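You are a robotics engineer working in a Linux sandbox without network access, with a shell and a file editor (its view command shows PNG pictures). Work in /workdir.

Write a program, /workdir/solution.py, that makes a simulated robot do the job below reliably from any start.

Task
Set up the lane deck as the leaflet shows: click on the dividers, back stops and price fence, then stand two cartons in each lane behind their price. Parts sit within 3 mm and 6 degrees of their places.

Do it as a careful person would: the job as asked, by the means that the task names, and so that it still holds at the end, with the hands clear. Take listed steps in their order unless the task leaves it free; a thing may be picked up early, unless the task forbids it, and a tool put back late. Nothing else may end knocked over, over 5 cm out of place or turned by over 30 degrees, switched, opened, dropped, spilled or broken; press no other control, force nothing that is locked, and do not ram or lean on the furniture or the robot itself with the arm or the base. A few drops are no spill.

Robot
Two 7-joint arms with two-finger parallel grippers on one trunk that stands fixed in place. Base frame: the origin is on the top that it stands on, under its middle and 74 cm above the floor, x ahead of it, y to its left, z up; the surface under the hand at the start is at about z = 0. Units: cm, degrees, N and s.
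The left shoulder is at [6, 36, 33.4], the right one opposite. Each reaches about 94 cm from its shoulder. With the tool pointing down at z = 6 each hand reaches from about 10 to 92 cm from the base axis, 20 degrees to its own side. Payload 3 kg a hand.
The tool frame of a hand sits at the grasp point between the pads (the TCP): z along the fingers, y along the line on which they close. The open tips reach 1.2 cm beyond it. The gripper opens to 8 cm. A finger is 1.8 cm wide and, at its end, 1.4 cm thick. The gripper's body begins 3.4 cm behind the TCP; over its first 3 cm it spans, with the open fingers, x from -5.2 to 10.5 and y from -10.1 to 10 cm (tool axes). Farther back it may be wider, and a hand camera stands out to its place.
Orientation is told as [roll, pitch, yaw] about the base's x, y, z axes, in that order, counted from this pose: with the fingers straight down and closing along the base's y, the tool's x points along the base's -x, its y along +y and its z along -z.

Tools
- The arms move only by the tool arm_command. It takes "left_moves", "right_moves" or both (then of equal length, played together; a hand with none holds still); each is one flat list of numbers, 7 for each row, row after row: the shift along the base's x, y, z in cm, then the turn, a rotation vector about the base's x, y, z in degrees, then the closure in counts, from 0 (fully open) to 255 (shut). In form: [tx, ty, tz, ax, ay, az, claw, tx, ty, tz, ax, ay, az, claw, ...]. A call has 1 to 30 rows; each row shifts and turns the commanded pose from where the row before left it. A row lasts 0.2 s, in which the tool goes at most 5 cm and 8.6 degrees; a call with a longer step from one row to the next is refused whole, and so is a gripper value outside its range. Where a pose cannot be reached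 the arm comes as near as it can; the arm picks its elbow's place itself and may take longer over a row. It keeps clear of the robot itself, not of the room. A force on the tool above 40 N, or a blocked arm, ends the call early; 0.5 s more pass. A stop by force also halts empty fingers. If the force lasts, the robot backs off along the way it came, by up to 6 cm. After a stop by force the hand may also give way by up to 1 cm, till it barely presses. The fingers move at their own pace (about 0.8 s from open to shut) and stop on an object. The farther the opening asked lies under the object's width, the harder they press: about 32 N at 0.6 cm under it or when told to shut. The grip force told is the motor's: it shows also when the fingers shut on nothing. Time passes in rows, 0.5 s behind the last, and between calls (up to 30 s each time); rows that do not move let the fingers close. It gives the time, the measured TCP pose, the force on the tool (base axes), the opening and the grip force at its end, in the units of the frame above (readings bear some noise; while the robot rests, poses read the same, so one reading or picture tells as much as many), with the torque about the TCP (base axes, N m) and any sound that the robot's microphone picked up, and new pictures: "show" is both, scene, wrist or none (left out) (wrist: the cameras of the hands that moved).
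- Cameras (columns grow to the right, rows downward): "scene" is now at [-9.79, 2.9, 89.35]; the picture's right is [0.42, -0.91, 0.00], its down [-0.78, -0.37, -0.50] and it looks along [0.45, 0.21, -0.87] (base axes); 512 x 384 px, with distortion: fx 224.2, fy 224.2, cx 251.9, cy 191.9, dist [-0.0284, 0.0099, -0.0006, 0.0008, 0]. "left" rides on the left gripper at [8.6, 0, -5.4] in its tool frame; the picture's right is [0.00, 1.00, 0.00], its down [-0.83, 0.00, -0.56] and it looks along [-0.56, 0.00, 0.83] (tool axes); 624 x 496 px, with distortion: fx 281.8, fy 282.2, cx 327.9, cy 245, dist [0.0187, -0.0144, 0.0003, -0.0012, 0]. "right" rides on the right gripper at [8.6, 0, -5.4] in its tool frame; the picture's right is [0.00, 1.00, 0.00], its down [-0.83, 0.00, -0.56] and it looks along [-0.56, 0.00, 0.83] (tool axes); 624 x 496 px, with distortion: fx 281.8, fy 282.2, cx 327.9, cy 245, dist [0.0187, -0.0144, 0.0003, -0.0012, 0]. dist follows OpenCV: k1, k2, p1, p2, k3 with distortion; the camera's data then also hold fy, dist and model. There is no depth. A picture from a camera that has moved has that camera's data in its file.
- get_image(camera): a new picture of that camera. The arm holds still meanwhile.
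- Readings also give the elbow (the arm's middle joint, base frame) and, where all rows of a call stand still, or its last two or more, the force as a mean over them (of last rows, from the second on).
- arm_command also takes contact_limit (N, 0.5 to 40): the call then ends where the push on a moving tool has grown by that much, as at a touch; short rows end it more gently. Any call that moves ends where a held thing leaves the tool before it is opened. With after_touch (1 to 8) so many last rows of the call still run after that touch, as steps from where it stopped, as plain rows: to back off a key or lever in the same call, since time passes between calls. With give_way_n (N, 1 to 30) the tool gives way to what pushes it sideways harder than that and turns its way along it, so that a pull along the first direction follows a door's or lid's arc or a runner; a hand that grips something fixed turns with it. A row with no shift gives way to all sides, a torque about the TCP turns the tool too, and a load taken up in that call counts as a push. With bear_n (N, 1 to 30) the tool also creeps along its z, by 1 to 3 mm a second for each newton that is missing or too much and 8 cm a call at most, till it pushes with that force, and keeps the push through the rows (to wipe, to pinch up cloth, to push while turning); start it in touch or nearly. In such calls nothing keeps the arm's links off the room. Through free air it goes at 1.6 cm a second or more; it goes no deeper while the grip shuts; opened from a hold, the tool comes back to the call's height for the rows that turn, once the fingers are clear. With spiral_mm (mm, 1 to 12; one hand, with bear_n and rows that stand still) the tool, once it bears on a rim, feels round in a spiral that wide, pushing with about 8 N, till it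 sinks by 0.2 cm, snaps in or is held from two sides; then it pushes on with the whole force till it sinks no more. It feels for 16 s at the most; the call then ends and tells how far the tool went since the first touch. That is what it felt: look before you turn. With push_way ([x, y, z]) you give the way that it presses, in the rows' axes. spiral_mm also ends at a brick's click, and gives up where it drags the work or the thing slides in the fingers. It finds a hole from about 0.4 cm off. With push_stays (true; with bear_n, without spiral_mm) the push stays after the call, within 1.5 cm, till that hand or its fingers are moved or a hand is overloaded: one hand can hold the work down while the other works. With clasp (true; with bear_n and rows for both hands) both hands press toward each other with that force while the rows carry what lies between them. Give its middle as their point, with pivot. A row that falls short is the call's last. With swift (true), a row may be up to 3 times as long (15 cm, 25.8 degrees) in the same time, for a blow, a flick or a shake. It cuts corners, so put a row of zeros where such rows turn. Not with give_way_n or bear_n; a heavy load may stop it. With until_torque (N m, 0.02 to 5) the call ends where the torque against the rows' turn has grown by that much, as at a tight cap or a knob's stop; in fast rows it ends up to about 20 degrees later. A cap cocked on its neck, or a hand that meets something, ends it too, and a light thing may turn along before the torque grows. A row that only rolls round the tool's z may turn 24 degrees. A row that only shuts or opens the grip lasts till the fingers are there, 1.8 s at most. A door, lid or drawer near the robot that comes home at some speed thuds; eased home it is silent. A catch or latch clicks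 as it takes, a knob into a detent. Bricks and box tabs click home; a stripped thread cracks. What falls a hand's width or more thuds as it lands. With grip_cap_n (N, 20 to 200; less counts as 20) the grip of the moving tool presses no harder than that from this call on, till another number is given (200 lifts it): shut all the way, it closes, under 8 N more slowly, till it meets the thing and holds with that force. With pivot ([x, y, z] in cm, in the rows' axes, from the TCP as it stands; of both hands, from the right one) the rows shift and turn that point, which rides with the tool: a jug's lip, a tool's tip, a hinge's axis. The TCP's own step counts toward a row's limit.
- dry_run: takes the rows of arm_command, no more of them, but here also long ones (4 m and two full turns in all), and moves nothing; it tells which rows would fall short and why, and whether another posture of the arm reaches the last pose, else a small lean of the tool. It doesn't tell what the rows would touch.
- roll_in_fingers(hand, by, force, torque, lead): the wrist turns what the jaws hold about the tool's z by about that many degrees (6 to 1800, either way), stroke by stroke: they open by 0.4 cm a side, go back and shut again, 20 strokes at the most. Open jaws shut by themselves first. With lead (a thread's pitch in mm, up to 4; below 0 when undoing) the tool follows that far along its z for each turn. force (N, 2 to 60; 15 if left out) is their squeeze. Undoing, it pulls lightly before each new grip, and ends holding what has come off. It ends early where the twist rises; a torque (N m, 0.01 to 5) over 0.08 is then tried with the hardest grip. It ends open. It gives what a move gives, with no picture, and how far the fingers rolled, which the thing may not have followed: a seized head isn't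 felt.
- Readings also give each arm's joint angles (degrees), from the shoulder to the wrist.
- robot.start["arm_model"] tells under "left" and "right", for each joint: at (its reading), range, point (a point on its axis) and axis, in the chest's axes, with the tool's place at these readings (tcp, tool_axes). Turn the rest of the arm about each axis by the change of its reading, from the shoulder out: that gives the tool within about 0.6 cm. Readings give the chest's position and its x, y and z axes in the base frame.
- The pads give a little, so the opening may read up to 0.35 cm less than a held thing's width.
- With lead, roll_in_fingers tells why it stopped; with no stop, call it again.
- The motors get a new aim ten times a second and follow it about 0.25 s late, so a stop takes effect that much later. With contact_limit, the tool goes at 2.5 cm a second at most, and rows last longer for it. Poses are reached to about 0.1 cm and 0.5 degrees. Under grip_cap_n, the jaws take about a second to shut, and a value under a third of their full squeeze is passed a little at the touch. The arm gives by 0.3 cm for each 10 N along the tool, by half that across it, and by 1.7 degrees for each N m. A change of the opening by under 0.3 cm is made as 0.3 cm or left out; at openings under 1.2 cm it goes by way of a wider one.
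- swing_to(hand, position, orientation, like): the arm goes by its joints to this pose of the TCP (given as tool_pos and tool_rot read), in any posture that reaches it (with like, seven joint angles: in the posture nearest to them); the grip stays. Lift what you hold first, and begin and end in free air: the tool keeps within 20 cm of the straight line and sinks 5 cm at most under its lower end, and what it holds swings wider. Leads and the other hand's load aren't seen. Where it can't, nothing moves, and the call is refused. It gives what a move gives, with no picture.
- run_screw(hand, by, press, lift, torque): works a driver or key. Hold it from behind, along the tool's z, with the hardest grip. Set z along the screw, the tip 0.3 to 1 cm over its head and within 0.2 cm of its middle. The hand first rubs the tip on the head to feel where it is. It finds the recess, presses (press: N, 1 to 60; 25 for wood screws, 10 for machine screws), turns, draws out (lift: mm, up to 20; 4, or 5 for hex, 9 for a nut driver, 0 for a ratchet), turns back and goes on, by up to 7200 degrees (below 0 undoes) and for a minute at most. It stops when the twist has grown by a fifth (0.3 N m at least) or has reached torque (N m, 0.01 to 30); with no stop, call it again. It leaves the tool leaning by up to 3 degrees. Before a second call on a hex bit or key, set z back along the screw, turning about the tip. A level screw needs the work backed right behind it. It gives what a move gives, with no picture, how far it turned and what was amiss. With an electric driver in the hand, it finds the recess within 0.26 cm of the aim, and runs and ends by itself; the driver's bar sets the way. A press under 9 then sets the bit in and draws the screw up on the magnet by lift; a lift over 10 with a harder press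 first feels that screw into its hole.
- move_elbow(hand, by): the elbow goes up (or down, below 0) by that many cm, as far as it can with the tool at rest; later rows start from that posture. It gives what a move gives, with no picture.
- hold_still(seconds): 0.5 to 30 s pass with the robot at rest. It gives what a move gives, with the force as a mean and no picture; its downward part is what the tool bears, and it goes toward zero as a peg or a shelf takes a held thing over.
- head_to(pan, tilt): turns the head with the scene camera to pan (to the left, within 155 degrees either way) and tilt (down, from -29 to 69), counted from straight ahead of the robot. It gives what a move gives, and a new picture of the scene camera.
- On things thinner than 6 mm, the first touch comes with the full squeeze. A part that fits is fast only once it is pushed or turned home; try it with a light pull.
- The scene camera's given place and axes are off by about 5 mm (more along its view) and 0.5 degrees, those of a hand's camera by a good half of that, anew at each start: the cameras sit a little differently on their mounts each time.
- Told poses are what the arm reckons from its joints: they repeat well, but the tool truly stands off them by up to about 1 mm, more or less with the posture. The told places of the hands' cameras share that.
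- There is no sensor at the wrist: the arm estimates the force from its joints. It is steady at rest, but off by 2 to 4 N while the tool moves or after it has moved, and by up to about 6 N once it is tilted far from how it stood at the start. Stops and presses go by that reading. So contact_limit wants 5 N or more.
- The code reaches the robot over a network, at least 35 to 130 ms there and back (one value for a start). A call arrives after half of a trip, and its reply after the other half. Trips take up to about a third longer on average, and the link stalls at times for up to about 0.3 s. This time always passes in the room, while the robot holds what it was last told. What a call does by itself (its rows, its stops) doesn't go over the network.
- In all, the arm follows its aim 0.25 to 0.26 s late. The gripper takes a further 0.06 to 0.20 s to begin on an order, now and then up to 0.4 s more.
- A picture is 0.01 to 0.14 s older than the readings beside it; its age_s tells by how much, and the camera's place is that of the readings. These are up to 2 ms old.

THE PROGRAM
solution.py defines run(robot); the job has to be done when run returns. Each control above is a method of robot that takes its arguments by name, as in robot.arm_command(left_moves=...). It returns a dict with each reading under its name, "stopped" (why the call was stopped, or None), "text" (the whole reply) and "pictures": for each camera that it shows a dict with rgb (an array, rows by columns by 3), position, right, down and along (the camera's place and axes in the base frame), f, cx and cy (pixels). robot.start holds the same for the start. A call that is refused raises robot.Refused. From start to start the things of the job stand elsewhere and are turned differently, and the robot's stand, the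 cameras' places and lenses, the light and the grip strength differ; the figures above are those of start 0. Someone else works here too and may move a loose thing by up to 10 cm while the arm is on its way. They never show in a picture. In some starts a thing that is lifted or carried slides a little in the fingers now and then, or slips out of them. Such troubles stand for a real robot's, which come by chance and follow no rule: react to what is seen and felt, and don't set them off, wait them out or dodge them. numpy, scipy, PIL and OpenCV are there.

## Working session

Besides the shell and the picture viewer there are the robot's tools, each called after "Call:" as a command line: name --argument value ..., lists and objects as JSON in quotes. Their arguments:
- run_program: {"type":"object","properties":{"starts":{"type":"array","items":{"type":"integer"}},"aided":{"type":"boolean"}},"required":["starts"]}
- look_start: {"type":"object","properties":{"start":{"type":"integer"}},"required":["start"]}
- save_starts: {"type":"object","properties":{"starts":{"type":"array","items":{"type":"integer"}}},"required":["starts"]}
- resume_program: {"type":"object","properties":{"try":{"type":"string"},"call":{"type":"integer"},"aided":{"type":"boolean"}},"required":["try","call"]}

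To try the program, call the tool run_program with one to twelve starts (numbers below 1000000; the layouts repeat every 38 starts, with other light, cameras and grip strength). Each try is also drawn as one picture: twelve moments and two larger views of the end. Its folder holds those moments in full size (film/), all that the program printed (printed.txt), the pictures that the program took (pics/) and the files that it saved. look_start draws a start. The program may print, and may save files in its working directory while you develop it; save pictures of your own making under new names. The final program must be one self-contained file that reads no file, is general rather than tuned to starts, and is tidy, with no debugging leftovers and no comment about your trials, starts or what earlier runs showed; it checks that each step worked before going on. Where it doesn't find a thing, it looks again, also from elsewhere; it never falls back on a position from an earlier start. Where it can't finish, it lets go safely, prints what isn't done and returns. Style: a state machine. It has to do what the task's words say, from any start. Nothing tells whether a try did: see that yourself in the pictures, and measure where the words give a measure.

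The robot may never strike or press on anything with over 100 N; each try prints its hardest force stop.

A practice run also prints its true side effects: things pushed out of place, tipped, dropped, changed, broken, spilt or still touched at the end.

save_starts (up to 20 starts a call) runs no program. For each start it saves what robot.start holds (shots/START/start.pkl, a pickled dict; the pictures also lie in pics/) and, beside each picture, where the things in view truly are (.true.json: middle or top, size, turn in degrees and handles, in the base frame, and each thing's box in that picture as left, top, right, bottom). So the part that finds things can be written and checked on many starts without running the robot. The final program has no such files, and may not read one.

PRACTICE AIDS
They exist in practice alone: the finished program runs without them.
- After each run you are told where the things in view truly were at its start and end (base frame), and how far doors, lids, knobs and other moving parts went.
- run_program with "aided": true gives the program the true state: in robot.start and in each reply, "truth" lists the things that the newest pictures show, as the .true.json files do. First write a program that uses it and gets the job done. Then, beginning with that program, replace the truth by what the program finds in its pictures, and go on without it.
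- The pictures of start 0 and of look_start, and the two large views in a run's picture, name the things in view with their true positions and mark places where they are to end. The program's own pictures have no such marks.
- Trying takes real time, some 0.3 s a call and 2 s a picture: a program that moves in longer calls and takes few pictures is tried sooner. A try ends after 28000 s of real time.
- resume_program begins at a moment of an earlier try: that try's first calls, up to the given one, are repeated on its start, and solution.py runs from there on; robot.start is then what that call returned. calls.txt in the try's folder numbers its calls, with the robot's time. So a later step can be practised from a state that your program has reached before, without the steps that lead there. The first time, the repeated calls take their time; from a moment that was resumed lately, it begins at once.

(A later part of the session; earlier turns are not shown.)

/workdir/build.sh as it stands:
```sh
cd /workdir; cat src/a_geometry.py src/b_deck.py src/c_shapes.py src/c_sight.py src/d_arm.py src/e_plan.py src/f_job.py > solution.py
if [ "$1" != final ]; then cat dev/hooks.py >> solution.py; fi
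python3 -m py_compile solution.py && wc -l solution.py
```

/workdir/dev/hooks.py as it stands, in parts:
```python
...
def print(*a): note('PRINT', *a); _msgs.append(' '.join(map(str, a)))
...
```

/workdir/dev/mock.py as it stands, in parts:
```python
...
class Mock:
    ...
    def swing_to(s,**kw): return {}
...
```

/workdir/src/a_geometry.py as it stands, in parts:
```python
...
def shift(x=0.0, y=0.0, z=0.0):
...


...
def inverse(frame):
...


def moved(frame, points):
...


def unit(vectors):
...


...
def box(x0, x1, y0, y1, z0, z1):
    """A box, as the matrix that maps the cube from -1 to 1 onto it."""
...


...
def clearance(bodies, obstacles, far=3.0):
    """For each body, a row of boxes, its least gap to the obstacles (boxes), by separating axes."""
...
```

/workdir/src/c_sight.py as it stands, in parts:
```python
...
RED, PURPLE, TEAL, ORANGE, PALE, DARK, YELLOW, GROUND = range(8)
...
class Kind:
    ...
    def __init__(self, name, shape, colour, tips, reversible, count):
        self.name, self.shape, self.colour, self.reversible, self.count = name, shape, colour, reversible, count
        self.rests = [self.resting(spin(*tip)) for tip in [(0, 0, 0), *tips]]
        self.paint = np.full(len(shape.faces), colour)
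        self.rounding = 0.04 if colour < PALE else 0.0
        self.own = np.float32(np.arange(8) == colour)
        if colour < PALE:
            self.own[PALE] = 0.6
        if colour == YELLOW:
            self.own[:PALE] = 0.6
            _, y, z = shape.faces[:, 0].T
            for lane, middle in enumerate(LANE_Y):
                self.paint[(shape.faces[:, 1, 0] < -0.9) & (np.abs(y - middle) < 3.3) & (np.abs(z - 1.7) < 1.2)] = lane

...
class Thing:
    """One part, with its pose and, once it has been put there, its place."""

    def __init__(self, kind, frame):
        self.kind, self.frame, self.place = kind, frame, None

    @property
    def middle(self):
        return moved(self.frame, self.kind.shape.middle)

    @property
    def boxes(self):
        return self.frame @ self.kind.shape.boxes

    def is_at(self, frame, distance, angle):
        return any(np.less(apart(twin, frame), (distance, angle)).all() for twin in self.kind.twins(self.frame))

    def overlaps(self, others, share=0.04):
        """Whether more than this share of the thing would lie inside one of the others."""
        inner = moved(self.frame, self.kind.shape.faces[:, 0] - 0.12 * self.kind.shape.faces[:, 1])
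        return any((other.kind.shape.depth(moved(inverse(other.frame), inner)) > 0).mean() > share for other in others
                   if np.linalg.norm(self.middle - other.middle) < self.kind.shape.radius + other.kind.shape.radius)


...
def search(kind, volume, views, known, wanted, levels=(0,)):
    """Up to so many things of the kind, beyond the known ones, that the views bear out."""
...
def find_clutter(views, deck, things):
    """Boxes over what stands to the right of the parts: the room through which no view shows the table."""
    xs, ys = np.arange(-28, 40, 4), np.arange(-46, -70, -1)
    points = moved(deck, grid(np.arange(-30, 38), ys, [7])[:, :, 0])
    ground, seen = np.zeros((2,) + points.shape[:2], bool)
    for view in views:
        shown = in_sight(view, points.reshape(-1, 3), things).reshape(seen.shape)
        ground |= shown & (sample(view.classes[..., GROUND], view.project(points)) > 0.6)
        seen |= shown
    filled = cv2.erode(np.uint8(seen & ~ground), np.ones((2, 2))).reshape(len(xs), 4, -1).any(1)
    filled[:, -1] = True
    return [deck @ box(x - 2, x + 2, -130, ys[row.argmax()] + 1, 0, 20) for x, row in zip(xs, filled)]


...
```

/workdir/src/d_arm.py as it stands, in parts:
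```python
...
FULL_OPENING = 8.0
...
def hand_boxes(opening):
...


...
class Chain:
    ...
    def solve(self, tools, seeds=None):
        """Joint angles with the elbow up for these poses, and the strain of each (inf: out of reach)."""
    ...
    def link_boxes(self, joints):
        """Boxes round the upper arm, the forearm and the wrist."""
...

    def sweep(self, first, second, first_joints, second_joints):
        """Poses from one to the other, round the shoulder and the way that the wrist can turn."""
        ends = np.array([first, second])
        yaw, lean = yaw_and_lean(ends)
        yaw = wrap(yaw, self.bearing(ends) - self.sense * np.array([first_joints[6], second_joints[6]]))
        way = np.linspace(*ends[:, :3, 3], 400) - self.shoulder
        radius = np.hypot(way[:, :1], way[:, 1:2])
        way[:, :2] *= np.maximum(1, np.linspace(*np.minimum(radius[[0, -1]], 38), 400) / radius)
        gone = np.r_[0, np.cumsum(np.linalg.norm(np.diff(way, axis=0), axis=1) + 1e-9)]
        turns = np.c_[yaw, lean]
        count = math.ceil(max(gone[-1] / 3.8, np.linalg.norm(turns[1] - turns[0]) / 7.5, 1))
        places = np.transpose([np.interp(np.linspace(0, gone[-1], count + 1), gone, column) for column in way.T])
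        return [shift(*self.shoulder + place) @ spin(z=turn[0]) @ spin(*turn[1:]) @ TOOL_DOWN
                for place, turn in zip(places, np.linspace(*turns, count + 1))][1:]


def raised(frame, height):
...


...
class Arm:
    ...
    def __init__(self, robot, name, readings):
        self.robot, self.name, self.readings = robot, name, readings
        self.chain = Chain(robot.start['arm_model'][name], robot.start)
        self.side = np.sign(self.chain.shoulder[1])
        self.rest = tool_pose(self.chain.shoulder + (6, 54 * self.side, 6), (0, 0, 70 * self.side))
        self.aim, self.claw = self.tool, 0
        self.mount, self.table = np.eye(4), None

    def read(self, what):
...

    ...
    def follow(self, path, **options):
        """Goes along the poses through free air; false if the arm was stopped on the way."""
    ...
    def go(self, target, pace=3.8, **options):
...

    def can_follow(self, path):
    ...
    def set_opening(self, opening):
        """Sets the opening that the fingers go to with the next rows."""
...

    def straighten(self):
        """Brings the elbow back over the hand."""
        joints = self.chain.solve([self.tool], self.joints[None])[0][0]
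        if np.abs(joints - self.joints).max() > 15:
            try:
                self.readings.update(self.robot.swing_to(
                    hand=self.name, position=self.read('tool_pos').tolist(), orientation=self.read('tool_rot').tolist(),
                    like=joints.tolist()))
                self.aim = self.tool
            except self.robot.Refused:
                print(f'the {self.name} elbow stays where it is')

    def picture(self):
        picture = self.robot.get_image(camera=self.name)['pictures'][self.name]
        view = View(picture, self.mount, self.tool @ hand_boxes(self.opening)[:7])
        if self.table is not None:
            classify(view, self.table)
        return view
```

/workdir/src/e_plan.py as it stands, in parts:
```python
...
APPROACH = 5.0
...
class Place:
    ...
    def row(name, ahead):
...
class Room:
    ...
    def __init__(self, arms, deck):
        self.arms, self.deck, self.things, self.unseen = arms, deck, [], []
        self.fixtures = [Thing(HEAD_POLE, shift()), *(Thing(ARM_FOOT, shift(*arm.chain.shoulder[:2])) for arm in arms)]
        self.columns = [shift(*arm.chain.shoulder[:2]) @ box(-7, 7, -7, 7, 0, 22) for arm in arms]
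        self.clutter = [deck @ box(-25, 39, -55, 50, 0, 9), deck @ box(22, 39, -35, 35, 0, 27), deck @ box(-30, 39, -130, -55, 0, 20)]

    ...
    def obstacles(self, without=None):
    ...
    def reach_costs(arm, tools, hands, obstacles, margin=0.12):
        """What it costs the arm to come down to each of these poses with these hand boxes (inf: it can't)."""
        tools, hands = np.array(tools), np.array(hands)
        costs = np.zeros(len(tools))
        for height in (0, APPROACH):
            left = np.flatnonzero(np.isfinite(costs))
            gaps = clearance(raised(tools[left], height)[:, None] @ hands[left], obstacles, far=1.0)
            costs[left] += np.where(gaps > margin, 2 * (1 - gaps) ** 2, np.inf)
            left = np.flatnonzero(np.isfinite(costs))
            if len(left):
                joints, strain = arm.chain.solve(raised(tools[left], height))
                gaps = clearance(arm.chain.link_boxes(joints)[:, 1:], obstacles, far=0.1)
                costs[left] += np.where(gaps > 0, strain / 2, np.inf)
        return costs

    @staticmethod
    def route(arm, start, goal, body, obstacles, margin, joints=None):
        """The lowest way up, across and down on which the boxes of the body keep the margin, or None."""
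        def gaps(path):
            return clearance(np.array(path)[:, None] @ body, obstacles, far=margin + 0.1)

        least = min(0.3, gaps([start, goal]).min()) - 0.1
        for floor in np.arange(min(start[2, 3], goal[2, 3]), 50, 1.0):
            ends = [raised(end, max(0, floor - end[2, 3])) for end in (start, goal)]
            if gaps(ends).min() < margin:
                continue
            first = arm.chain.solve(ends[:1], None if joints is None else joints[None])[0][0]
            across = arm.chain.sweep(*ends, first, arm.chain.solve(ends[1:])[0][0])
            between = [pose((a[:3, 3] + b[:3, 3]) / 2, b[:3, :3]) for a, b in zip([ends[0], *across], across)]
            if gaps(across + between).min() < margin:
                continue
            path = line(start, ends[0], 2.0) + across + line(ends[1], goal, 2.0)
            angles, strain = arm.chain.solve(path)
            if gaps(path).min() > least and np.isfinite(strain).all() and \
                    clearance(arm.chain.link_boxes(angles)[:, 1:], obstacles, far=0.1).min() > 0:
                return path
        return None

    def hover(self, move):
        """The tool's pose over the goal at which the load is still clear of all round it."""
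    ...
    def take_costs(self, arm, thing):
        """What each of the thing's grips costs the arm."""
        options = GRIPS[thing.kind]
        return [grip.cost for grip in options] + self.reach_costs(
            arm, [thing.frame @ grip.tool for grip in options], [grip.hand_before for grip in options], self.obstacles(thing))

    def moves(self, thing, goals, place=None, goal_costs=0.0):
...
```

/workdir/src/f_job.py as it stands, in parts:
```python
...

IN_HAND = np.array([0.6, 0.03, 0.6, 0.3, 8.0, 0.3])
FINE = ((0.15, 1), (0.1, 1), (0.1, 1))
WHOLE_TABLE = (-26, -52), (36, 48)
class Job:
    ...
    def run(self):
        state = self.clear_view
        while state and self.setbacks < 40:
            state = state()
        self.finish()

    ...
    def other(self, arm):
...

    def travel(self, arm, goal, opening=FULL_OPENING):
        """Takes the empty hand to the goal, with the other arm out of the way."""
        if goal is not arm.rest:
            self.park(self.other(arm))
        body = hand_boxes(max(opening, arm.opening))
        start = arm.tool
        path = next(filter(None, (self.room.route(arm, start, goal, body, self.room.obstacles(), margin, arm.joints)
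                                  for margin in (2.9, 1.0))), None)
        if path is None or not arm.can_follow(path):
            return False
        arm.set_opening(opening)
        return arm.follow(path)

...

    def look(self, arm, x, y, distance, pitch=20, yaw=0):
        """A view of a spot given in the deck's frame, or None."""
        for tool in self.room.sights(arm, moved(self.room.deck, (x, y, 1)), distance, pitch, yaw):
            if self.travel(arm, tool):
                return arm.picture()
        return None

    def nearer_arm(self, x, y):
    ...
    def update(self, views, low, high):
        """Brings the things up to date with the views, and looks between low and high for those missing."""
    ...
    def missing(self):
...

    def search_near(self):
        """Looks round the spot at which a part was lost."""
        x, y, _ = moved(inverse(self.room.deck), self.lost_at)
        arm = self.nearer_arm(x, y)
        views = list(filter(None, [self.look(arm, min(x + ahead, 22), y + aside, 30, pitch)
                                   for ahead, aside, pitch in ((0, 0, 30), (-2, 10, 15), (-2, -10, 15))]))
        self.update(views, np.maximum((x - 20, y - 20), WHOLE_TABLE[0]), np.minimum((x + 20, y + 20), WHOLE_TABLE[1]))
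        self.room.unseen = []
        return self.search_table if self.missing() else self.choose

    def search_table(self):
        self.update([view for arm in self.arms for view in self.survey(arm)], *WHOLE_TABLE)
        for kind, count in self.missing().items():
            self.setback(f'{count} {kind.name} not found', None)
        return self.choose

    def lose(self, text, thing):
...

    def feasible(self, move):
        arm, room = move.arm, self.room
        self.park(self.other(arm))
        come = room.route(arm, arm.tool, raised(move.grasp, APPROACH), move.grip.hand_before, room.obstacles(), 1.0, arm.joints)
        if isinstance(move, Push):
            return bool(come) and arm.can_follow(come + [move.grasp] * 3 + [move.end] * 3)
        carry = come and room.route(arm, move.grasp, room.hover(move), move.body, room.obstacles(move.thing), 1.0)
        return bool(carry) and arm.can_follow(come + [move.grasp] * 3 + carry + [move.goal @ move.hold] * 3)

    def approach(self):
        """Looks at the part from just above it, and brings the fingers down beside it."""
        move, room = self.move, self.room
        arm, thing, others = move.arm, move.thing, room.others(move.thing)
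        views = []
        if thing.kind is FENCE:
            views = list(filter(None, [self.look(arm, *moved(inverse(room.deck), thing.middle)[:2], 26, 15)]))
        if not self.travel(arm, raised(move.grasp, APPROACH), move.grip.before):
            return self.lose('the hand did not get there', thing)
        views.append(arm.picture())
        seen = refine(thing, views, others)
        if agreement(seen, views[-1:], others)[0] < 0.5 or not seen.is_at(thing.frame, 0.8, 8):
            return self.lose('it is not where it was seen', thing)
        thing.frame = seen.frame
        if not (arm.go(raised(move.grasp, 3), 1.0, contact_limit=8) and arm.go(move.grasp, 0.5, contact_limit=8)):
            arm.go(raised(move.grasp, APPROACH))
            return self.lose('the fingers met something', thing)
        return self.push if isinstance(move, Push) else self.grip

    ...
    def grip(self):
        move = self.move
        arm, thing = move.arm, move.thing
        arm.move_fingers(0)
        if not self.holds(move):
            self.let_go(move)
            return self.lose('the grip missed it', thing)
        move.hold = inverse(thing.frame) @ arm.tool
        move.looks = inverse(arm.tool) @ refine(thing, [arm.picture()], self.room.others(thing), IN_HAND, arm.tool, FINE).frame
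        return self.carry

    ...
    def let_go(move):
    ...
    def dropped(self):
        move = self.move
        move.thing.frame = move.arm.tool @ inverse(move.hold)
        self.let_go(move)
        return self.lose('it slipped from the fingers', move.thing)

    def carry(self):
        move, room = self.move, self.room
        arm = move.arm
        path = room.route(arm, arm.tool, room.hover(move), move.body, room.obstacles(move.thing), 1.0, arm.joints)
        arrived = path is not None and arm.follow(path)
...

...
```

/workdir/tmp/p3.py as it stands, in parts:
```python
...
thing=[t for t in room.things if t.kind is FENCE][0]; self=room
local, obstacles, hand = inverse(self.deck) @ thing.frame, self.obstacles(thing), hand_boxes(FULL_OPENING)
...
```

```bash
cd /workdir && ls runs shots | head -80 && ls runs/015* && cat dev/common.py dev/util.py | head -60
```

```text
runs:
002_start1
004_start1
005_start1
006_start1
007_start1
008_start0
008_start8
009_start0
009_start14
009_start18
009_start19
009_start24
009_start25
009_start8
009_start9
010_start1
010_start14
011_start1
014_start2
014_start3
015_start2
015_start3
015_start4
016_start1

shots:
0
1
10
11
12
13
14
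15
16
17
18
19
2
20
21
22
23
24
25
26
27
28
29
3
30
31
32
33
34
35
36
37
38
39
4
5
6
7
8
9
runs/015_start2:
calls.txt
film
film.png
log.pkl
notes.txt
pics
printed.txt
solution.py

runs/015_start3:
calls.txt
film
film.png
log.pkl
notes.txt
pics
printed.txt
solution.py

runs/015_start4:
calls.txt
film
film.png
log.pkl
notes.txt
pics
printed.txt
solution.py
import pickle,glob,time,sys,os
def load_src(g,parts):
    for f in parts: exec(compile(open('/workdir/src/%s.py'%f).read(),f,'exec'),g)
    g['np'].set_printoptions(suppress=True,linewidth=200,precision=2)
def L(f): return pickle.load(open(f,'rb'))
def mont(ims,cols,scale=1,out='/workdir/tmp/m.png'):
    import cv2,numpy as np
    ims=[cv2.resize(np.uint8(np.clip(i,0,255)),None,fx=scale,fy=scale,interpolation=cv2.INTER_AREA if scale<1 else cv2.INTER_CUBIC) for i in ims]
    ims=[i if i.ndim==3 else np.dstack([i]*3) for i in ims]
    h=max(i.shape[0] for i in ims);w=max(i.shape[1] for i in ims)
    ims=[cv2.copyMakeBorder(i,0,h-i.shape[0],0,w-i.shape[1],0) for i in ims]
    while len(ims)%cols: ims.append(np.zeros_like(ims[0]))
    cv2.imwrite(out,np.vstack([np.hstack(ims[i:i+cols]) for i in range(0,len(ims),cols)])[:,:,::-1])
import numpy as np, cv2, pickle, json
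from scipy.spatial.transform import Rotation as Rot
np.set_printoptions(suppress=True,linewidth=200,precision=3)
R0=np.diag([-1.,1,-1])
def Rtool(rpy): return Rot.from_euler('xyz',rpy,degrees=True).as_matrix()@R0
def camR(p):
    M=np.array([p['right'],p['down'],p['along']],float).T
    u,_,v=np.linalg.svd(M); return u@v
def proj(p,X,R=None,c=None):
    R=camR(p) if R is None else R; c=np.array(p['position']) if c is None else c
    Y=(np.asarray(X,float)-c)@R; x=Y[...,0]/Y[...,2]; y=Y[...,1]/Y[...,2]
    k1,k2,p1,p2,k3=p['dist']; r2=x*x+y*y; g=1+k1*r2+k2*r2*r2
    return np.stack([p['f']*(x*g+2*p1*x*y+p2*(r2+2*x*x))+p['cx'],p['fy']*(y*g+p1*(r2+2*y*y)+2*p2*x*y)+p['cy']],-1)
def ray(p,uv,R=None):
    R=camR(p) if R is None else R
    K=np.array([[p['f'],0,p['cx']],[0,p['fy'],p['cy']],[0,0,1]])
    n=cv2.undistortPoints(np.asarray(uv,float).reshape(-1,1,2),K,np.array(p['dist'],float)).reshape(-1,2)
    return np.c_[n,np.ones(len(n))]@R.T
def onz(p,uv,z,R=None,c=None):
    d=ray(p,uv,R); c=np.array(p['position']) if c is None else c
    return c+d*((z-c[2])/d[:,2])[:,None]
def ortho(p,O,ex,ey,xr,yr,s,R=None,c=None):
    a,b=np.meshgrid(np.arange(xr[0],xr[1],1/s),np.arange(yr[0],yr[1],1/s))
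    uv=proj(p,np.array(O)+a[...,None]*np.array(ex)+b[...,None]*np.array(ey),R,c).astype(np.float32)
    return cv2.remap(p['rgb'],uv[...,0],uv[...,1],cv2.INTER_CUBIC)[:,:,::-1].copy()
def grid(im,xr,yr,s,step=1):
    for x in np.arange(np.ceil(xr[0]),xr[1],step):
        u=int(round((x-xr[0])*s)); im[::4,u]=(0,255,255) if x else (0,0,255); cv2.putText(im,'%g'%x,(u+1,10),0,.35,(255,0,255))
    for y in np.arange(np.ceil(yr[0]),yr[1],step):
        v=int(round((y-yr[0])*s)); im[v,::4]=(0,255,255) if y else (0,0,255); cv2.putText(im,'%g'%y,(0,v-1),0,.35,(255,0,255))
    return im
def L(f): return pickle.load(open(f,'rb'))
```

View /workdir/start0/pics/000_scene.png

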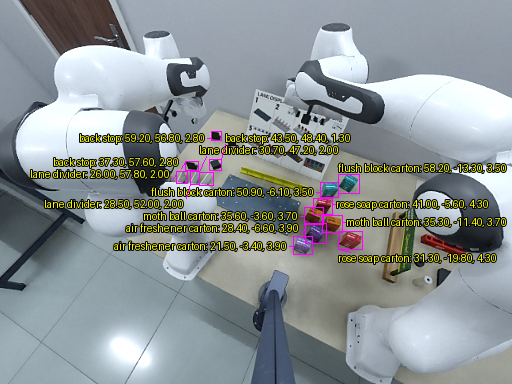

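```bash
cd /workdir && python3 - <<'E'
import re
for r in ('015_start2','015_start3','015_start4'):
    out=[];st=''
    for l in open('runs/%s/notes.txt'%r):
        if l.startswith('STATE'): st=l.split()[1]
        m=re.search(r'#(\d+) (\w+) (\w+) rows=(\d+).*? (\[.*?\]) (\[.*?\]).* q (\[.*?\])',l)
        if m and int(m[4])>6:
            q=eval(m[7])
            if abs(q[2])>35: out.append('%s %s %s %s %s'%(m[1],st,m[3],m[5],q))
    print(r,len(out)); print('\n'.join(out[:14]))
E
grep -c . runs/015_start3/notes.txt; tail -3 runs/015_start3/calls.txt
```

```text
015_start2 21
3 clear_view right [12.11, -74.05, 39.4] [-36, -40, -36, 139, -23, 76, 10]
7 calibrate_cameras right [37.57, -4.56, 26.45] [-2, -2, 40, 129, 17, 74, 30]
10 calibrate_cameras right [33.03, -0.33, 20.2] [-1, -10, 52, 148, 37, 38, 82]
13 calibrate_cameras right [33.06, -8.44, 20.16] [5, -11, 42, 147, 4, 56, -17]
16 calibrate_cameras right [31.52, -4.55, 18.32] [1, -12, 51, 151, 20, 42, 35]
39 calibrate_cameras left [37.5, -4.49, 26.51] [-1, 12, 49, 117, 10, 72, 44]
42 calibrate_cameras left [33.07, -0.43, 20.17] [-2, 5, 57, 133, -7, 59, -1]
45 calibrate_cameras left [33.09, -8.48, 20.18] [9, 6, 48, 137, 17, 33, 102]
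48 calibrate_cameras left [31.54, -4.49, 18.39] [8, 4, 49, 139, 1, 41, 55]
70 approach left [33.82, 21.8, 8.06] [-13, 2, 38, 162, 9, 31, 16]
76 carry left [33.47, -19.47, 6.35] [23, 46, 45, 110, -68, 47, -68]
88 approach left [27.88, 16.85, 8.13] [-8, 6, 42, 158, 16, 45, 17]
91 approach left [27.93, 16.99, 3.06] [-7, 19, 37, 157, 5, 34, 24]
94 carry left [33.23, -11.7, 6.18] [20, 41, 36, 113, 0, 51, 51]
015_start3 153
3 clear_view right [12.01, -73.94, 39.43] [-32, -42, -39, 139, -26, 78, 13]
7 calibrate_cameras right [37.03, -4.1, 26.51] [2, -2, 37, 129, 18, 74, 31]
10 calibrate_cameras right [32.63, 0.04, 20.16] [5, -9, 46, 148, 35, 37, 84]
13 calibrate_cameras right [32.65, -8.07, 20.16] [8, -10, 40, 147, 4, 56, -16]
16 calibrate_cameras right [31.1, -3.98, 18.28] [6, -11, 46, 152, 18, 41, 37]
39 calibrate_cameras left [36.96, -4.11, 26.55] [0, 10, 48, 119, 11, 72, 44]
42 calibrate_cameras left [32.62, 0.11, 20.18] [1, 3, 53, 135, -4, 59, -3]
45 calibrate_cameras left [32.61, -8.09, 20.14] [6, 5, 50, 138, 18, 33, 102]
48 calibrate_cameras left [31.02, -4.04, 18.34] [6, 3, 51, 140, 3, 40, 55]
70 approach left [32.2, 21.3, 9.11] [-10, -3, 39, 165, 19, 32, 14]
76 carry left [33.38, -19.46, 7.34] [23, 46, 46, 111, -67, 48, -70]
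90 approach right [22.73, 6.65, 11.68] [11, 16, 54, 144, -27, 29, 93]
97 carry right [33.4, -11.73, 6.33] [-10, 14, 42, 159, -39, 14, 70]
107 approach right [28.4, 25.96, 8.14] [34, 48, 41, 99, -41, 48, 96]
015_start4 15
3 clear_view right [12.21, -74.06, 39.4] [-35, -40, -37, 139, -24, 77, 11]
7 calibrate_cameras right [38.96, -3.96, 26.52] [0, 1, 38, 126, 15, 74, 32]
10 calibrate_cameras right [34.57, -0.02, 20.16] [4, -6, 45, 146, 31, 37, 85]
13 calibrate_cameras right [34.57, -8.07, 20.13] [4, -8, 42, 144, 2, 56, -16]
16 calibrate_cameras right [33.09, -4.09, 18.36] [3, -8, 47, 149, 15, 41, 38]
39 calibrate_cameras left [38.98, -4.04, 26.43] [1, 13, 46, 116, 9, 72, 44]
42 calibrate_cameras left [34.52, 0.02, 20.09] [2, 6, 51, 132, -8, 59, -2]
45 calibrate_cameras left [34.52, -7.94, 20.13] [12, 6, 43, 136, 16, 34, 101]
48 calibrate_cameras left [32.98, -3.93, 18.42] [6, 5, 49, 138, 0, 41, 55]
70 approach left [32.92, 19.47, 8.05] [-8, 2, 37, 162, 13, 30, 19]
76 carry left [33.43, -19.6, 6.46] [26, 45, 42, 110, -66, 46, -70]
90 approach right [19.09, 6.26, 19.49] [37, -6, 36, 147, 6, 38, -68]
163 search_near right [12.0, -74.01, 39.4] [-21, -50, -47, 138, -33, 83, 20]
166 search_near left [39.34, 39.47, 21.9] [-40, -11, 36, 144, 3, 74, -9]
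2807
1445 1827.2 s dry_run
1446 1831.6 s arm_command
1447 1832.8 s swing_to
```

```bash
cd /workdir && cp -r src bak/src_03 && python3 - <<'E'
import re
def sub(f,a,b,n=1):
    s=open(f).read(); assert s.count(a)>=1,(f,a); open(f,'w').write(s.replace(a,b) if n==0 else s.replace(a,b,n))
S='src/c_sight.py'; A='src/d_arm.py'; P='src/e_plan.py'; J='src/f_job.py'
sub(S,"self.rounding = 0.04 if colour < PALE else 0.0","self.rounding = 0.055 if colour < PALE else 0.03 if colour == DARK else 0.0")
sub(S,"ys[row.argmax()] + 1, 0, 20)","ys[row.argmax()] + 1, 0, 28 if x > 12 else 20)")
# arms
sub(A,'''    def boxes(self):
        return np.concatenate([self.tool @ hand_boxes(self.opening), self.chain.link_boxes(self.joints[None])[0]])
''','''    @property
    def drift(self):
        """How far the joints stand off the posture with the elbow over the hand."""
        joints, strain = self.chain.solve([self.tool])
        return self.joints - joints[0] if np.isfinite(strain[0]) else np.zeros(7)
''')
sub(A,'''        self.aim, self.claw = self.tool, 0
''','''        self.keep_out = shift(self.chain.shoulder[0], -self.chain.shoulder[1]) @ box(-12, 12, -11, 11, 0, 70)
        self.aim, self.claw = self.tool, 0
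''')
s=open(A).read(); i=s.index('    def straighten(self):'); j=s.index('    def picture(self):')
s=s[:i]+'''    def straighten(self):
        """Brings the elbow back over the hand, in small swings that hardly move the tool."""
        joints, drift = self.joints, self.drift
        place = {'position': self.read('tool_pos').tolist(), 'orientation': self.read('tool_rot').tolist()}
        try:
            for share in np.linspace(0, 1, int(np.abs(drift).max() / 25) + 2)[1:]:
                self.readings.update(self.robot.swing_to(hand=self.name, like=(joints - share * drift).tolist(), **place))
        except self.robot.Refused:
            print(f'the {self.name} elbow stays where it is')
        self.aim = self.tool

'''+s[j:]
open(A,'w').write(s)
# planning
sub(P,'''        tools, hands = np.array(tools), np.array(hands)
''','''        tools, hands, obstacles = np.array(tools), np.array(hands), np.array([*obstacles, arm.keep_out])
''')
sub(P,'''        least = min(0.3, gaps([start, goal]).min()) - 0.1
''','''        obstacles = np.array([*obstacles, arm.keep_out])
        least = min(0.3, gaps([start, goal]).min()) - 0.1
''')
sub(P,"self.arms, self.deck, self.things, self.unseen = arms, deck, [], []","self.arms, self.deck, self.things, self.unseen, self.failed_grasps = arms, deck, [], [], []")
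sub(P,'''        return [grip.cost for grip in options] + self.reach_costs(
            arm, [thing.frame @ grip.tool for grip in options], [grip.hand_before for grip in options], self.obstacles(thing))
''','''        tools = thing.frame @ np.array([grip.tool for grip in options])
        costs = [grip.cost for grip in options] + self.reach_costs(
            arm, tools, [grip.hand_before for grip in options], self.obstacles(thing))
        for tool in [tool for which, tool in self.failed_grasps if which is arm]:
            costs += 4 * np.exp(-(((tools - tool) * (3, 3, 3, 0.4)) ** 2).sum((1, 2)) / 2)
        return costs
''')
# job
s=open(J).read(); i=s.index('    def travel(self'); j=s.index('    def look(self')
s=s[:i]+'''    def way_to(self, arm, goal, opening, then=()):
        """A way for the empty hand to the goal, from which the arm can go on along more poses, or None."""
        body = hand_boxes(max(opening, arm.opening))
        for margin in (2.9, 1.0):
            path = self.room.route(arm, arm.tool, goal, body, self.room.obstacles(), margin, arm.joints)
            if path and arm.can_follow(path + list(then)):
                return path
        return None

    def travel(self, arm, goal, opening=FULL_OPENING):
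        """Takes the empty hand to the goal, with the other arm out of the way."""
        if goal is not arm.rest:
            self.make_ready(arm)
        path = self.way_to(arm, goal, opening)
        if path:
            arm.set_opening(opening)
        return bool(path) and arm.follow(path)

    def make_ready(self, arm):
        """Parks the other arm, and rights this one's elbow if it has drifted."""
        self.park(self.other(arm))
        if np.abs(arm.drift).max() > 35:
            lifts = [raised(arm.tool, height) for height in range(8)]
            free = clearance(np.array(lifts)[:, None] @ hand_boxes(arm.opening), self.room.obstacles()) > 2.5
            if free.any() and arm.go(lifts[free.argmax()], 2.0):
                arm.straighten()

    def park(self, arm):
        if not arm.parked and self.travel(arm, arm.rest):
            arm.straighten()

'''+s[j:]
i=s.index('    def feasible(self'); j=s.index('    def approach(self')
s=s[:i]+'''    def feasible(self, move):
        arm, room = move.arm, self.room
        onward = [move.end] if isinstance(move, Push) else \\
            room.route(arm, move.grasp, room.hover(move), move.body, room.obstacles(move.thing), 1.0)
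        if not onward:
            return False
        self.make_ready(arm)
        ending = onward[-1] if isinstance(move, Push) else move.goal @ move.hold
        return bool(self.way_to(arm, raised(move.grasp, APPROACH), move.grip.before, [move.grasp] * 3 + onward + [ending] * 3))

'''+s[j:]
i=s.index('    def search_near(self'); j=s.index('    def search_table(self')
s=s[:i]+'''    def search_near(self):
        """Looks from all sides at the spot at which a part was lost."""
        x, y, _ = moved(inverse(self.room.deck), self.lost_at)
        arm = self.nearer_arm(x, y)
        views = list(filter(None, [self.look(arm, min(x, 20), y, distance, pitch, yaw * arm.side) for distance, pitch, yaw in
                                   ((34, 30, 0), (28, -5, 90), (28, -5, 10), (28, -5, -70), (28, -5, -150))]))
        self.update(views, np.maximum((x - 20, y - 20), WHOLE_TABLE[0]), np.minimum((x + 20, y + 20), WHOLE_TABLE[1]))
        self.room.unseen = []
        return self.search_table if self.missing() else self.choose

'''+s[j:]
open(J,'w').write(s)
sub(J,'''        if not self.travel(arm, raised(move.grasp, APPROACH), move.grip.before):
            return''','''        if not self.travel(arm, raised(move.grasp, APPROACH), move.grip.before):
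            room.failed_grasps.append((arm, move.grasp))
            return''')
sub(J,'''            arm.go(raised(move.grasp, APPROACH))
''','''            arm.go(raised(move.grasp, APPROACH))
            room.failed_grasps.append((arm, move.grasp))
''')
sub(J,'''            self.let_go(move)
            return self.lose('the grip missed''','''            self.let_go(move)
            self.room.failed_grasps.append((arm, move.grasp))
            return self.lose('the grip missed''')
sub(J,'''        move.thing.frame = move.arm.tool @ inverse(move.hold)
        self.let_go(move)''','''        back = move.thing.frame[:3, 3] - (move.arm.tool @ inverse(move.hold))[:3, 3]
        move.thing.frame = shift(*unit(back) * min(5, np.linalg.norm(back))) @ move.arm.tool @ inverse(move.hold)
        self.let_go(move)''')
sub(J,"path = room.route(arm, arm.tool, room.hover(move), move.body, room.obstacles(move.thing), 1.0, arm.joints)","path = room.route(arm, arm.tool, room.hover(move), move.body, room.obstacles(move.thing), 1.0, arm.joints, CARRYING_PACE)")
sub(J,"IN_HAND = np","CARRYING_PACE = 2.4\nIN_HAND = np")
sub(P,"def route(arm, start, goal, body, obstacles, margin, joints=None):","def route(arm, start, goal, body, obstacles, margin, joints=None, pace=3.8):")
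sub(P,"arm.chain.solve(ends[1:])[0][0])","arm.chain.solve(ends[1:])[0][0], pace)")
sub(A,"def sweep(self, first, second, first_joints, second_joints):","def sweep(self, first, second, first_joints, second_joints, pace=3.8):")
sub(A,"max(gone[-1] / 3.8,","max(gone[-1] / pace,")
sub(J,"self.setbacks < 40","self.setbacks < 12")
E
sh build.sh; grep -n "keep_out" src/*.py | head
```

```text
1628 solution.py
src/d_arm.py:151:        self.keep_out = shift(self.chain.shoulder[0], -self.chain.shoulder[1]) @ box(-12, 12, -11, 11, 0, 70)
src/e_plan.py:108:        tools, hands, obstacles = np.array(tools), np.array(hands), np.array([*obstacles, arm.keep_out])
src/e_plan.py:127:        obstacles = np.array([*obstacles, arm.keep_out])
```

Call:
run_program --starts '[1,2,5]' --aided true

```text
start 1: the program ran to its end; ended at 810 s after 571 calls; force stops 3, the hardest at 55 N; side effects: none; picture: runs/017_start1/film.png
truly, at the start (base frame, cm): rose soap carton middle [42.0, -27.7, 4.3], turned -7.0 degrees; rose soap carton middle [41.7, -37.0, 4.3], turned -8.0 degrees; air freshener carton middle [24.4, -26.4, 3.9], turned -98.0 degrees; air freshener carton middle [25.3, -34.3, 3.9], turned -117.0 degrees; flush block carton middle [56.1, -16.4, 3.5], turned -126.0 degrees; flush block carton middle [59.3, -32.3, 3.5], turned -86.0 degrees; moth ball carton middle [31.8, -22.7, 3.7], turned -87.0 degrees; moth ball carton middle [33.8, -35.2, 3.7], turned -85.0 degrees; lane divider middle [28.8, 43.3, 2.0], turned -83.0 degrees; lane divider middle [29.4, 36.5, 2.0], turned -87.0 degrees; lane divider middle [31.6, 30.8, 2.0], turned -92.0 degrees; lane divider middle [33.1, 26.5, 2.0], turned -94.0 degrees; lane divider middle [34.5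, 22.4, 2.0], turned -91.0 degrees; back stop middle [41.2, 38.3, 2.8], turned -114.0 degrees; back stop middle [45.6, 16.8, 2.8], turned -97.0 degrees; back stop middle [44.5, 28.2, 2.8], turned -108.0 degrees
truly, at the end (base frame, cm): rose soap carton middle [30.6, 12.4, 5.7], turned -90.0 degrees; rose soap carton middle [27.6, 13.5, 6.6], turned -89.0 degrees; air freshener carton middle [31.9, 4.9, 5.3], turned -90.0 degrees; air freshener carton middle [28.6, 4.9, 5.3], turned 90.0 degrees; flush block carton middle [28.7, -2.8, 4.9], turned 90.0 degrees; flush block carton middle [32.6, -2.9, 4.9], turned -90.0 degrees; moth ball carton middle [31.5, -10.5, 5.1], turned -90.0 degrees; moth ball carton middle [28.3, -10.6, 5.1], turned -90.0 degrees; lane divider middle [33.4, 16.4, 3.5], turned -90.0 degrees; lane divider middle [33.4, 8.7, 3.4], turned -90.0 degrees; lane divider middle [33.4, 1.0, 3.4], turned 90.0 degrees; lane divider middle [33.4, -6.7, 3.4], turned -90.0 degrees; lane divider middle [33.4, -14.4, 3.4], turned -90.0 degrees; back stop middle [35.1, 4.8, 4.2], turned -90.0 degrees; back stop middle [34.7, -10.6, 4.2], turned -90.0 degrees; back stop middle [35.9, -2.9, 4.2], turned -90.0 degrees
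a moth ball carton is no longer where it was | a back stop is no longer where it was | no way to set the back stop 4 | not done: back stop 4, rear moth ball carton, rear rose soap carton, front rose soap carton cpu 61

start 2: the program ran to its end; ended at 766 s after 546 calls; force stops 0; side effects: none; picture: runs/017_start2/film.png
truly, at the start (base frame, cm): rose soap carton middle [42.5, -28.1, 4.3], turned -101.0 degrees; rose soap carton middle [41.7, -39.0, 4.3], turned -74.0 degrees; air freshener carton middle [13.3, -18.4, 3.9], turned 135.0 degrees; air freshener carton middle [20.4, -27.4, 3.9], turned -86.0 degrees; flush block carton middle [49.4, -22.0, 3.5], turned -87.0 degrees; flush block carton middle [60.9, -35.9, 3.5], turned -69.0 degrees; moth ball carton middle [36.3, -27.9, 3.7], turned -79.0 degrees; moth ball carton middle [34.0, -36.2, 3.7], turned 143.0 degrees; lane divider middle [24.6, 39.1, 2.0], turned -97.0 degrees; lane divider middle [28.6, 33.2, 2.0], turned -73.0 degrees; lane divider middle [33.3, 27.3, 2.0], turned -87.0 degrees; lane divider middle [33.9, 21.7, 2.0], turned -92.0 degrees; lane divider middle [28.1, 16.9, 2.0], turned -93.0 degrees; back stop middle [55.9, 20.9, 2.8], turned -114.0 degrees; back stop middle [45.2, 22.0, 2.8], turned -90.0 degrees; back stop middle [48.1, 31.9, 2.8], turned -72.0 degrees
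truly, at the end (base frame, cm): rose soap carton middle [42.5, -28.1, 4.3], turned -101.0 degrees; rose soap carton middle [41.7, -39.0, 4.3], turned -74.0 degrees; air freshener carton middle [13.3, -18.4, 3.9], turned 135.0 degrees; air freshener carton middle [20.4, -27.4, 3.9], turned -86.0 degrees; flush block carton middle [49.4, -22.0, 3.5], turned -87.0 degrees; flush block carton middle [60.9, -35.9, 3.5], turned -69.0 degrees; moth ball carton middle [36.3, -27.9, 3.7], turned -79.0 degrees; moth ball carton middle [34.0, -36.2, 3.7], turned 143.0 degrees; lane divider middle [33.4, 11.4, 3.4], turned -90.0 degrees; lane divider middle [33.4, 3.7, 3.4], turned -90.0 degrees; lane divider middle [33.4, -4.0, 3.4], turned -90.0 degrees; lane divider middle [33.4, -19.4, 3.4], turned 90.0 degrees; lane divider middle [33.4, -11.7, 3.4], turned -90.0 degrees; back stop middle [35.9, -7.9, 4.2], turned -90.0 degrees; back stop middle [34.7, -15.6, 4.2], turned -90.0 degrees; back stop middle [34.3, 7.6, 4.2], turned -91.0 degrees
 found | back stop: the grip missed it | 1 back stop not found | back stop: the grip missed it | 2 back stop not found | no way to set the back stop 3 | not done: back stop 3, back stop 2, price fence, rear flush block carton, rear moth ball carton, rear air freshener carton, rear rose soap carton, front flush block carton, front moth ball carton, front air freshener carton, front rose soap carton cpu 59

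start 5: the program ran to its end; ended at 536 s after 408 calls; force stops 0; side effects: lane soap is still touched; picture: runs/017_start5/film.png
truly, at the start (base frame, cm): rose soap carton middle [42.5, -2.0, 4.3], turned -82.0 degrees; rose soap carton middle [44.0, -14.5, 4.3], turned -73.0 degrees; air freshener carton middle [19.3, 7.9, 3.9], turned -95.0 degrees; air freshener carton middle [21.1, -14.0, 3.9], turned -111.0 degrees; flush block carton middle [49.1, 4.6, 3.5], turned -56.0 degrees; flush block carton middle [54.1, -8.3, 3.5], turned -101.0 degrees; moth ball carton middle [32.4, -6.1, 3.7], turned -80.0 degrees; moth ball carton middle [35.5, -15.6, 3.7], turned -95.0 degrees; lane divider middle [22.6, 64.9, 2.0], turned -83.0 degrees; lane divider middle [29.8, 58.7, 2.0], turned -91.0 degrees; lane divider middle [32.0, 55.0, 2.0], turned -93.0 degrees; lane divider middle [32.0, 47.9, 2.0], turned -87.0 degrees; lane divider middle [26.5, 43.2, 2.0], turned -93.0 degrees; back stop middle [42.2, 60.6, 2.8], turned -97.0 degrees; back stop middle [45.6, 45.6, 2.8], turned -97.0 degrees; back stop middle [47.8, 58.6, 2.8], turned -123.0 degrees
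truly, at the end (base frame, cm): rose soap carton middle [42.5, -2.0, 4.3], turned -82.0 degrees; rose soap carton middle [32.5, 28.2, 15.3], turned -89.0 degrees; air freshener carton middle [31.9, 25.0, 5.3], turned 90.0 degrees; air freshener carton middle [21.1, -14.0, 3.9], turned -111.0 degrees; flush block carton middle [32.5, 17.2, 4.9], turned -90.0 degrees; flush block carton middle [54.1, -8.3, 3.5], turned -101.0 degrees; moth ball carton middle [31.7, 9.4, 5.1], turned 90.0 degrees; moth ball carton middle [35.5, -15.6, 3.7], turned -95.0 degrees; lane divider middle [33.4, 13.3, 3.4], turned -90.0 degrees; lane divider middle [33.4, 28.7, 3.4], turned -90.0 degrees; lane divider middle [33.4, 21.0, 3.4], turned -90.0 degrees; lane divider middle [33.4, 5.6, 3.4], turned -90.0 degrees; lane divider middle [33.4, 36.4, 3.4], turned -90.0 degrees; back stop middle [35.1, 24.9, 4.2], turned -90.0 degrees; back stop middle [34.7, 9.5, 4.2], turned -90.0 degrees; back stop middle [34.3, 32.6, 4.2], turned -90.0 degrees
w stays where it is | the right elbow stays where it is | the right elbow stays where it is | the right elbow stays where it is | the right elbow stays where it is | the right elbow stays where it is | the right elbow stays where it is | the right elbow stays where it is | CRASH k.py", line 53, in _answer
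Refused: row 1 steps farther than a row can; nothing moved
 cpu 52
```

```bash
cd /workdir && cat > dev/ev.sh <<'E'
# key events of a run folder
grep -n -E "PRINT|STOPPED|REFUSED|FAR|Traceback|Error" runs/$1/notes.txt | sed -E 's/ q \[[^]]*\]//' | cut -c1-${2:-210}
E
sh dev/ev.sh 017_start1; echo; sh dev/ev.sh 017_start2 | head -40; echo;  sh dev/ev.sh 017_start5 | awk '!/elbow stays/' | awk '{k=$3 $4} c[k]++<3'
```

```text
350:    TRUTH approach back stop off(tool) [ 16.19 -18.45  -1.23] tilt 0 yaw -90.0 mine -86.9 FAR
357:    TRUTH grip back stop off(tool) [ 17.54 -17.16  -1.52] tilt 0 yaw -90.0 mine -82.9 FAR
362:    TRUTH aim back stop off(tool) [-0.77 -7.84  2.32] tilt 0 yaw -90.0 mine -89.3 FAR
435:  #283 arm_c left rows=3 t=376.7 [25.14, -0.35, 4.29] [0.0, 0.2, -90.1] F [-0.4, 2.2, 1.7] w 0.26 HEARD snap STOPPED stopped in row 3 (left hand): it sank and bears again, or is held from two sides; the com
514:  #318 arm_c right rows=5 t=429.5 [32.47, -2.85, 7.13] [-0.3, 0.0, 0.0] F [-0.1, 0.5, -0.7] w 5.48 STOPPED stopped in row 5 (right hand): the force on the tool changed by as much as was asked; the commanded
546:  #339 arm_c left rows=5 t=465.7 [31.53, -10.52, 8.65] [-0.1, 0.0, -180.0] F [0.0, 1.1, 1.7] w 5.45 STOPPED stopped in row 5 (left hand): the force on the tool changed by as much as was asked; the commanded
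701:  #416 arm_c right rows=5 t=577.6 [28.67, -2.84, 7.1] [0.1, 0.0, 0.1] F [0.8, 0.1, 0.3] w 5.48 STOPPED stopped in row 5 (right hand): the force on the tool changed by as much as was asked; the commanded pos
768:  #462 arm_c right rows=5 t=659.0 [27.48, -29.01, 6.49] [-0.2, 45.1, 44.7] F [-1.8, -0.5, 1.5] w 5.35 STOPPED stopped in row 5 (right hand): the force on the tool changed by as much as was asked; the comman
798:  #481 arm_c left rows=5 t=695.4 [28.46, 4.89, 8.98] [-0.1, -15.0, 0.0] F [-1.0, 1.7, 0.8] w 5.35 STOPPED stopped in row 5 (left hand): the force on the tool changed by as much as was asked; the commanded p
828:  #499 arm_c left rows=5 t=724.7 [28.24, 12.63, 9.68] [0.6, -14.9, -179.7] F [0.9, 0.5, 2.1] w 5.45 STOPPED stopped in row 5 (left hand): the force on the tool changed by as much as was asked; the commanded
837:  #504 swing left rows=0 t=730.5 [28.39, 12.76, 11.53] [-4.7, -20.6, -174.8] F [0.4, 0.2, -1.1] w 6.17 STOPPED stopped (left hand): the force on the tool passed its limit at 55 N (the readings are from afte
839:  #505 swing left rows=0 t=732.2 [26.74, 14.05, 8.93] [-9.2, -23.5, -175.6] F [0.5, -4.5, 3.8] w 6.44 HEARD pop STOPPED stopped (left hand): the force on the tool passed its limit at 43 N (the readings are 
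841:  #506 swing left rows=0 t=733.7 [27.1, 14.31, 9.21] [-4.5, -21.0, -178.3] F [1.0, -1.9, 4.2] w 6.34 STOPPED stopped (left hand): the force on the tool passed its limit at 45 N (the readings are from after 
843:  #507 swing left rows=0 t=735.5 [28.06, 14.6, 10.93] [-1.7, -18.4, -179.5] F [1.4, -0.9, -0.2] w 6.07 STOPPED stopped (left hand): the held thing left the tool; the commanded pose is now the measured one
871:PRINT a moth ball carton is no longer where it was
877:PRINT a back stop is no longer where it was
961:PRINT no way to set the back stop 4
966:PRINT not done: back stop 4, rear moth ball carton, rear rose soap carton, front rose soap carton

213:  #178 arm_c left rows=3 t=269.2 [37.29, 11.23, 4.57] [3.1, 31.6, 1.5] F [-1.1, 0.6, 0.5] w 0.23 STOPPED stopped in row 3 (left hand): it sank and bears again, or is held from two sides; the commanded pose 
223:PRINT the divider 1 did not click
234:  #191 arm_c left rows=5 t=284.3 [30.05, 23.24, 3.28] [0.0, 30.0, -45.0] F [1.5, 0.6, 0.9] w 0.23 STOPPED stopped in row 5 (left hand): the force on the tool changed by as much as was asked; the commanded p
259:    TRUTH aim divider off(tool) [ 0.3   0.04 -0.09] tilt 0 yaw -90.0 mine 90.2 FAR
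264:  #210 arm_c right rows=3 t=318.7 [33.26, 11.36, 4.51] [-1.4, -15.0, -179.5] F [0.1, -0.4, 0.9] w 0.23 HEARD snap STOPPED stopped in row 3 (right hand): it sank and bears again, or is held from two sides; t
378:    TRUTH approach back stop off(tool) [-0.39 -6.93  0.01] tilt 0 yaw -72.0 mine -97.7 FAR
385:    TRUTH grip back stop off(tool) [-0.29 -6.96  0.02] tilt 0 yaw -72.0 mine -97.4 FAR
390:    TRUTH aim back stop off(tool) [ 7.77 -0.98  2.29] tilt 0 yaw -90.0 mine -90.0 FAR
453:PRINT a back stop is no longer where it was
457:PRINT a back stop is no longer where it was
549:PRINT 1 back stop not found
555:    TRUTH approach back stop off(tool) [-7.59  0.63 -1.44] tilt 0 yaw -91.0 mine -90.1 FAR
563:PRINT back stop: the grip missed it
678:PRINT 1 back stop not found
689:    TRUTH approach back stop off(tool) [ 7.54 -0.5  -1.39] tilt 0 yaw -91.0 mine -88.6 FAR
697:PRINT back stop: the grip missed it
814:PRINT 2 back stop not found
841:PRINT no way to set the back stop 3
847:PRINT not done: back stop 3, back stop 2, price fence, rear flush block carton, rear moth ball carton, rear air freshener carton, rear rose soap carton, front flush block carton, front moth ball carton, fro

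291:    TRUTH aim back stop off(tool) [-8.03 -1.16  0.2 ] tilt 0 yaw -90.0 mine -90.3 FAR
540:  #335 arm_c left rows=5 t=455.4 [31.5, 9.42, 8.62] [0.0, 0.0, 0.4] F [-0.8, -1.7, -0.9] w 5.46 STOPPED stopped in row 5 (left hand): the force on the tool changed by as much as was asked; the commanded pos
578:  #360 swing_to REFUSED it found no way there; nothing moved
582:  #363 swing_to REFUSED it found no way there; nothing moved
586:  #366 swing_to REFUSED it found no way there; nothing moved
651:  #408 arm_command REFUSED row 1 steps farther than a row can; nothing moved
652:Traceback (most recent call last):
```

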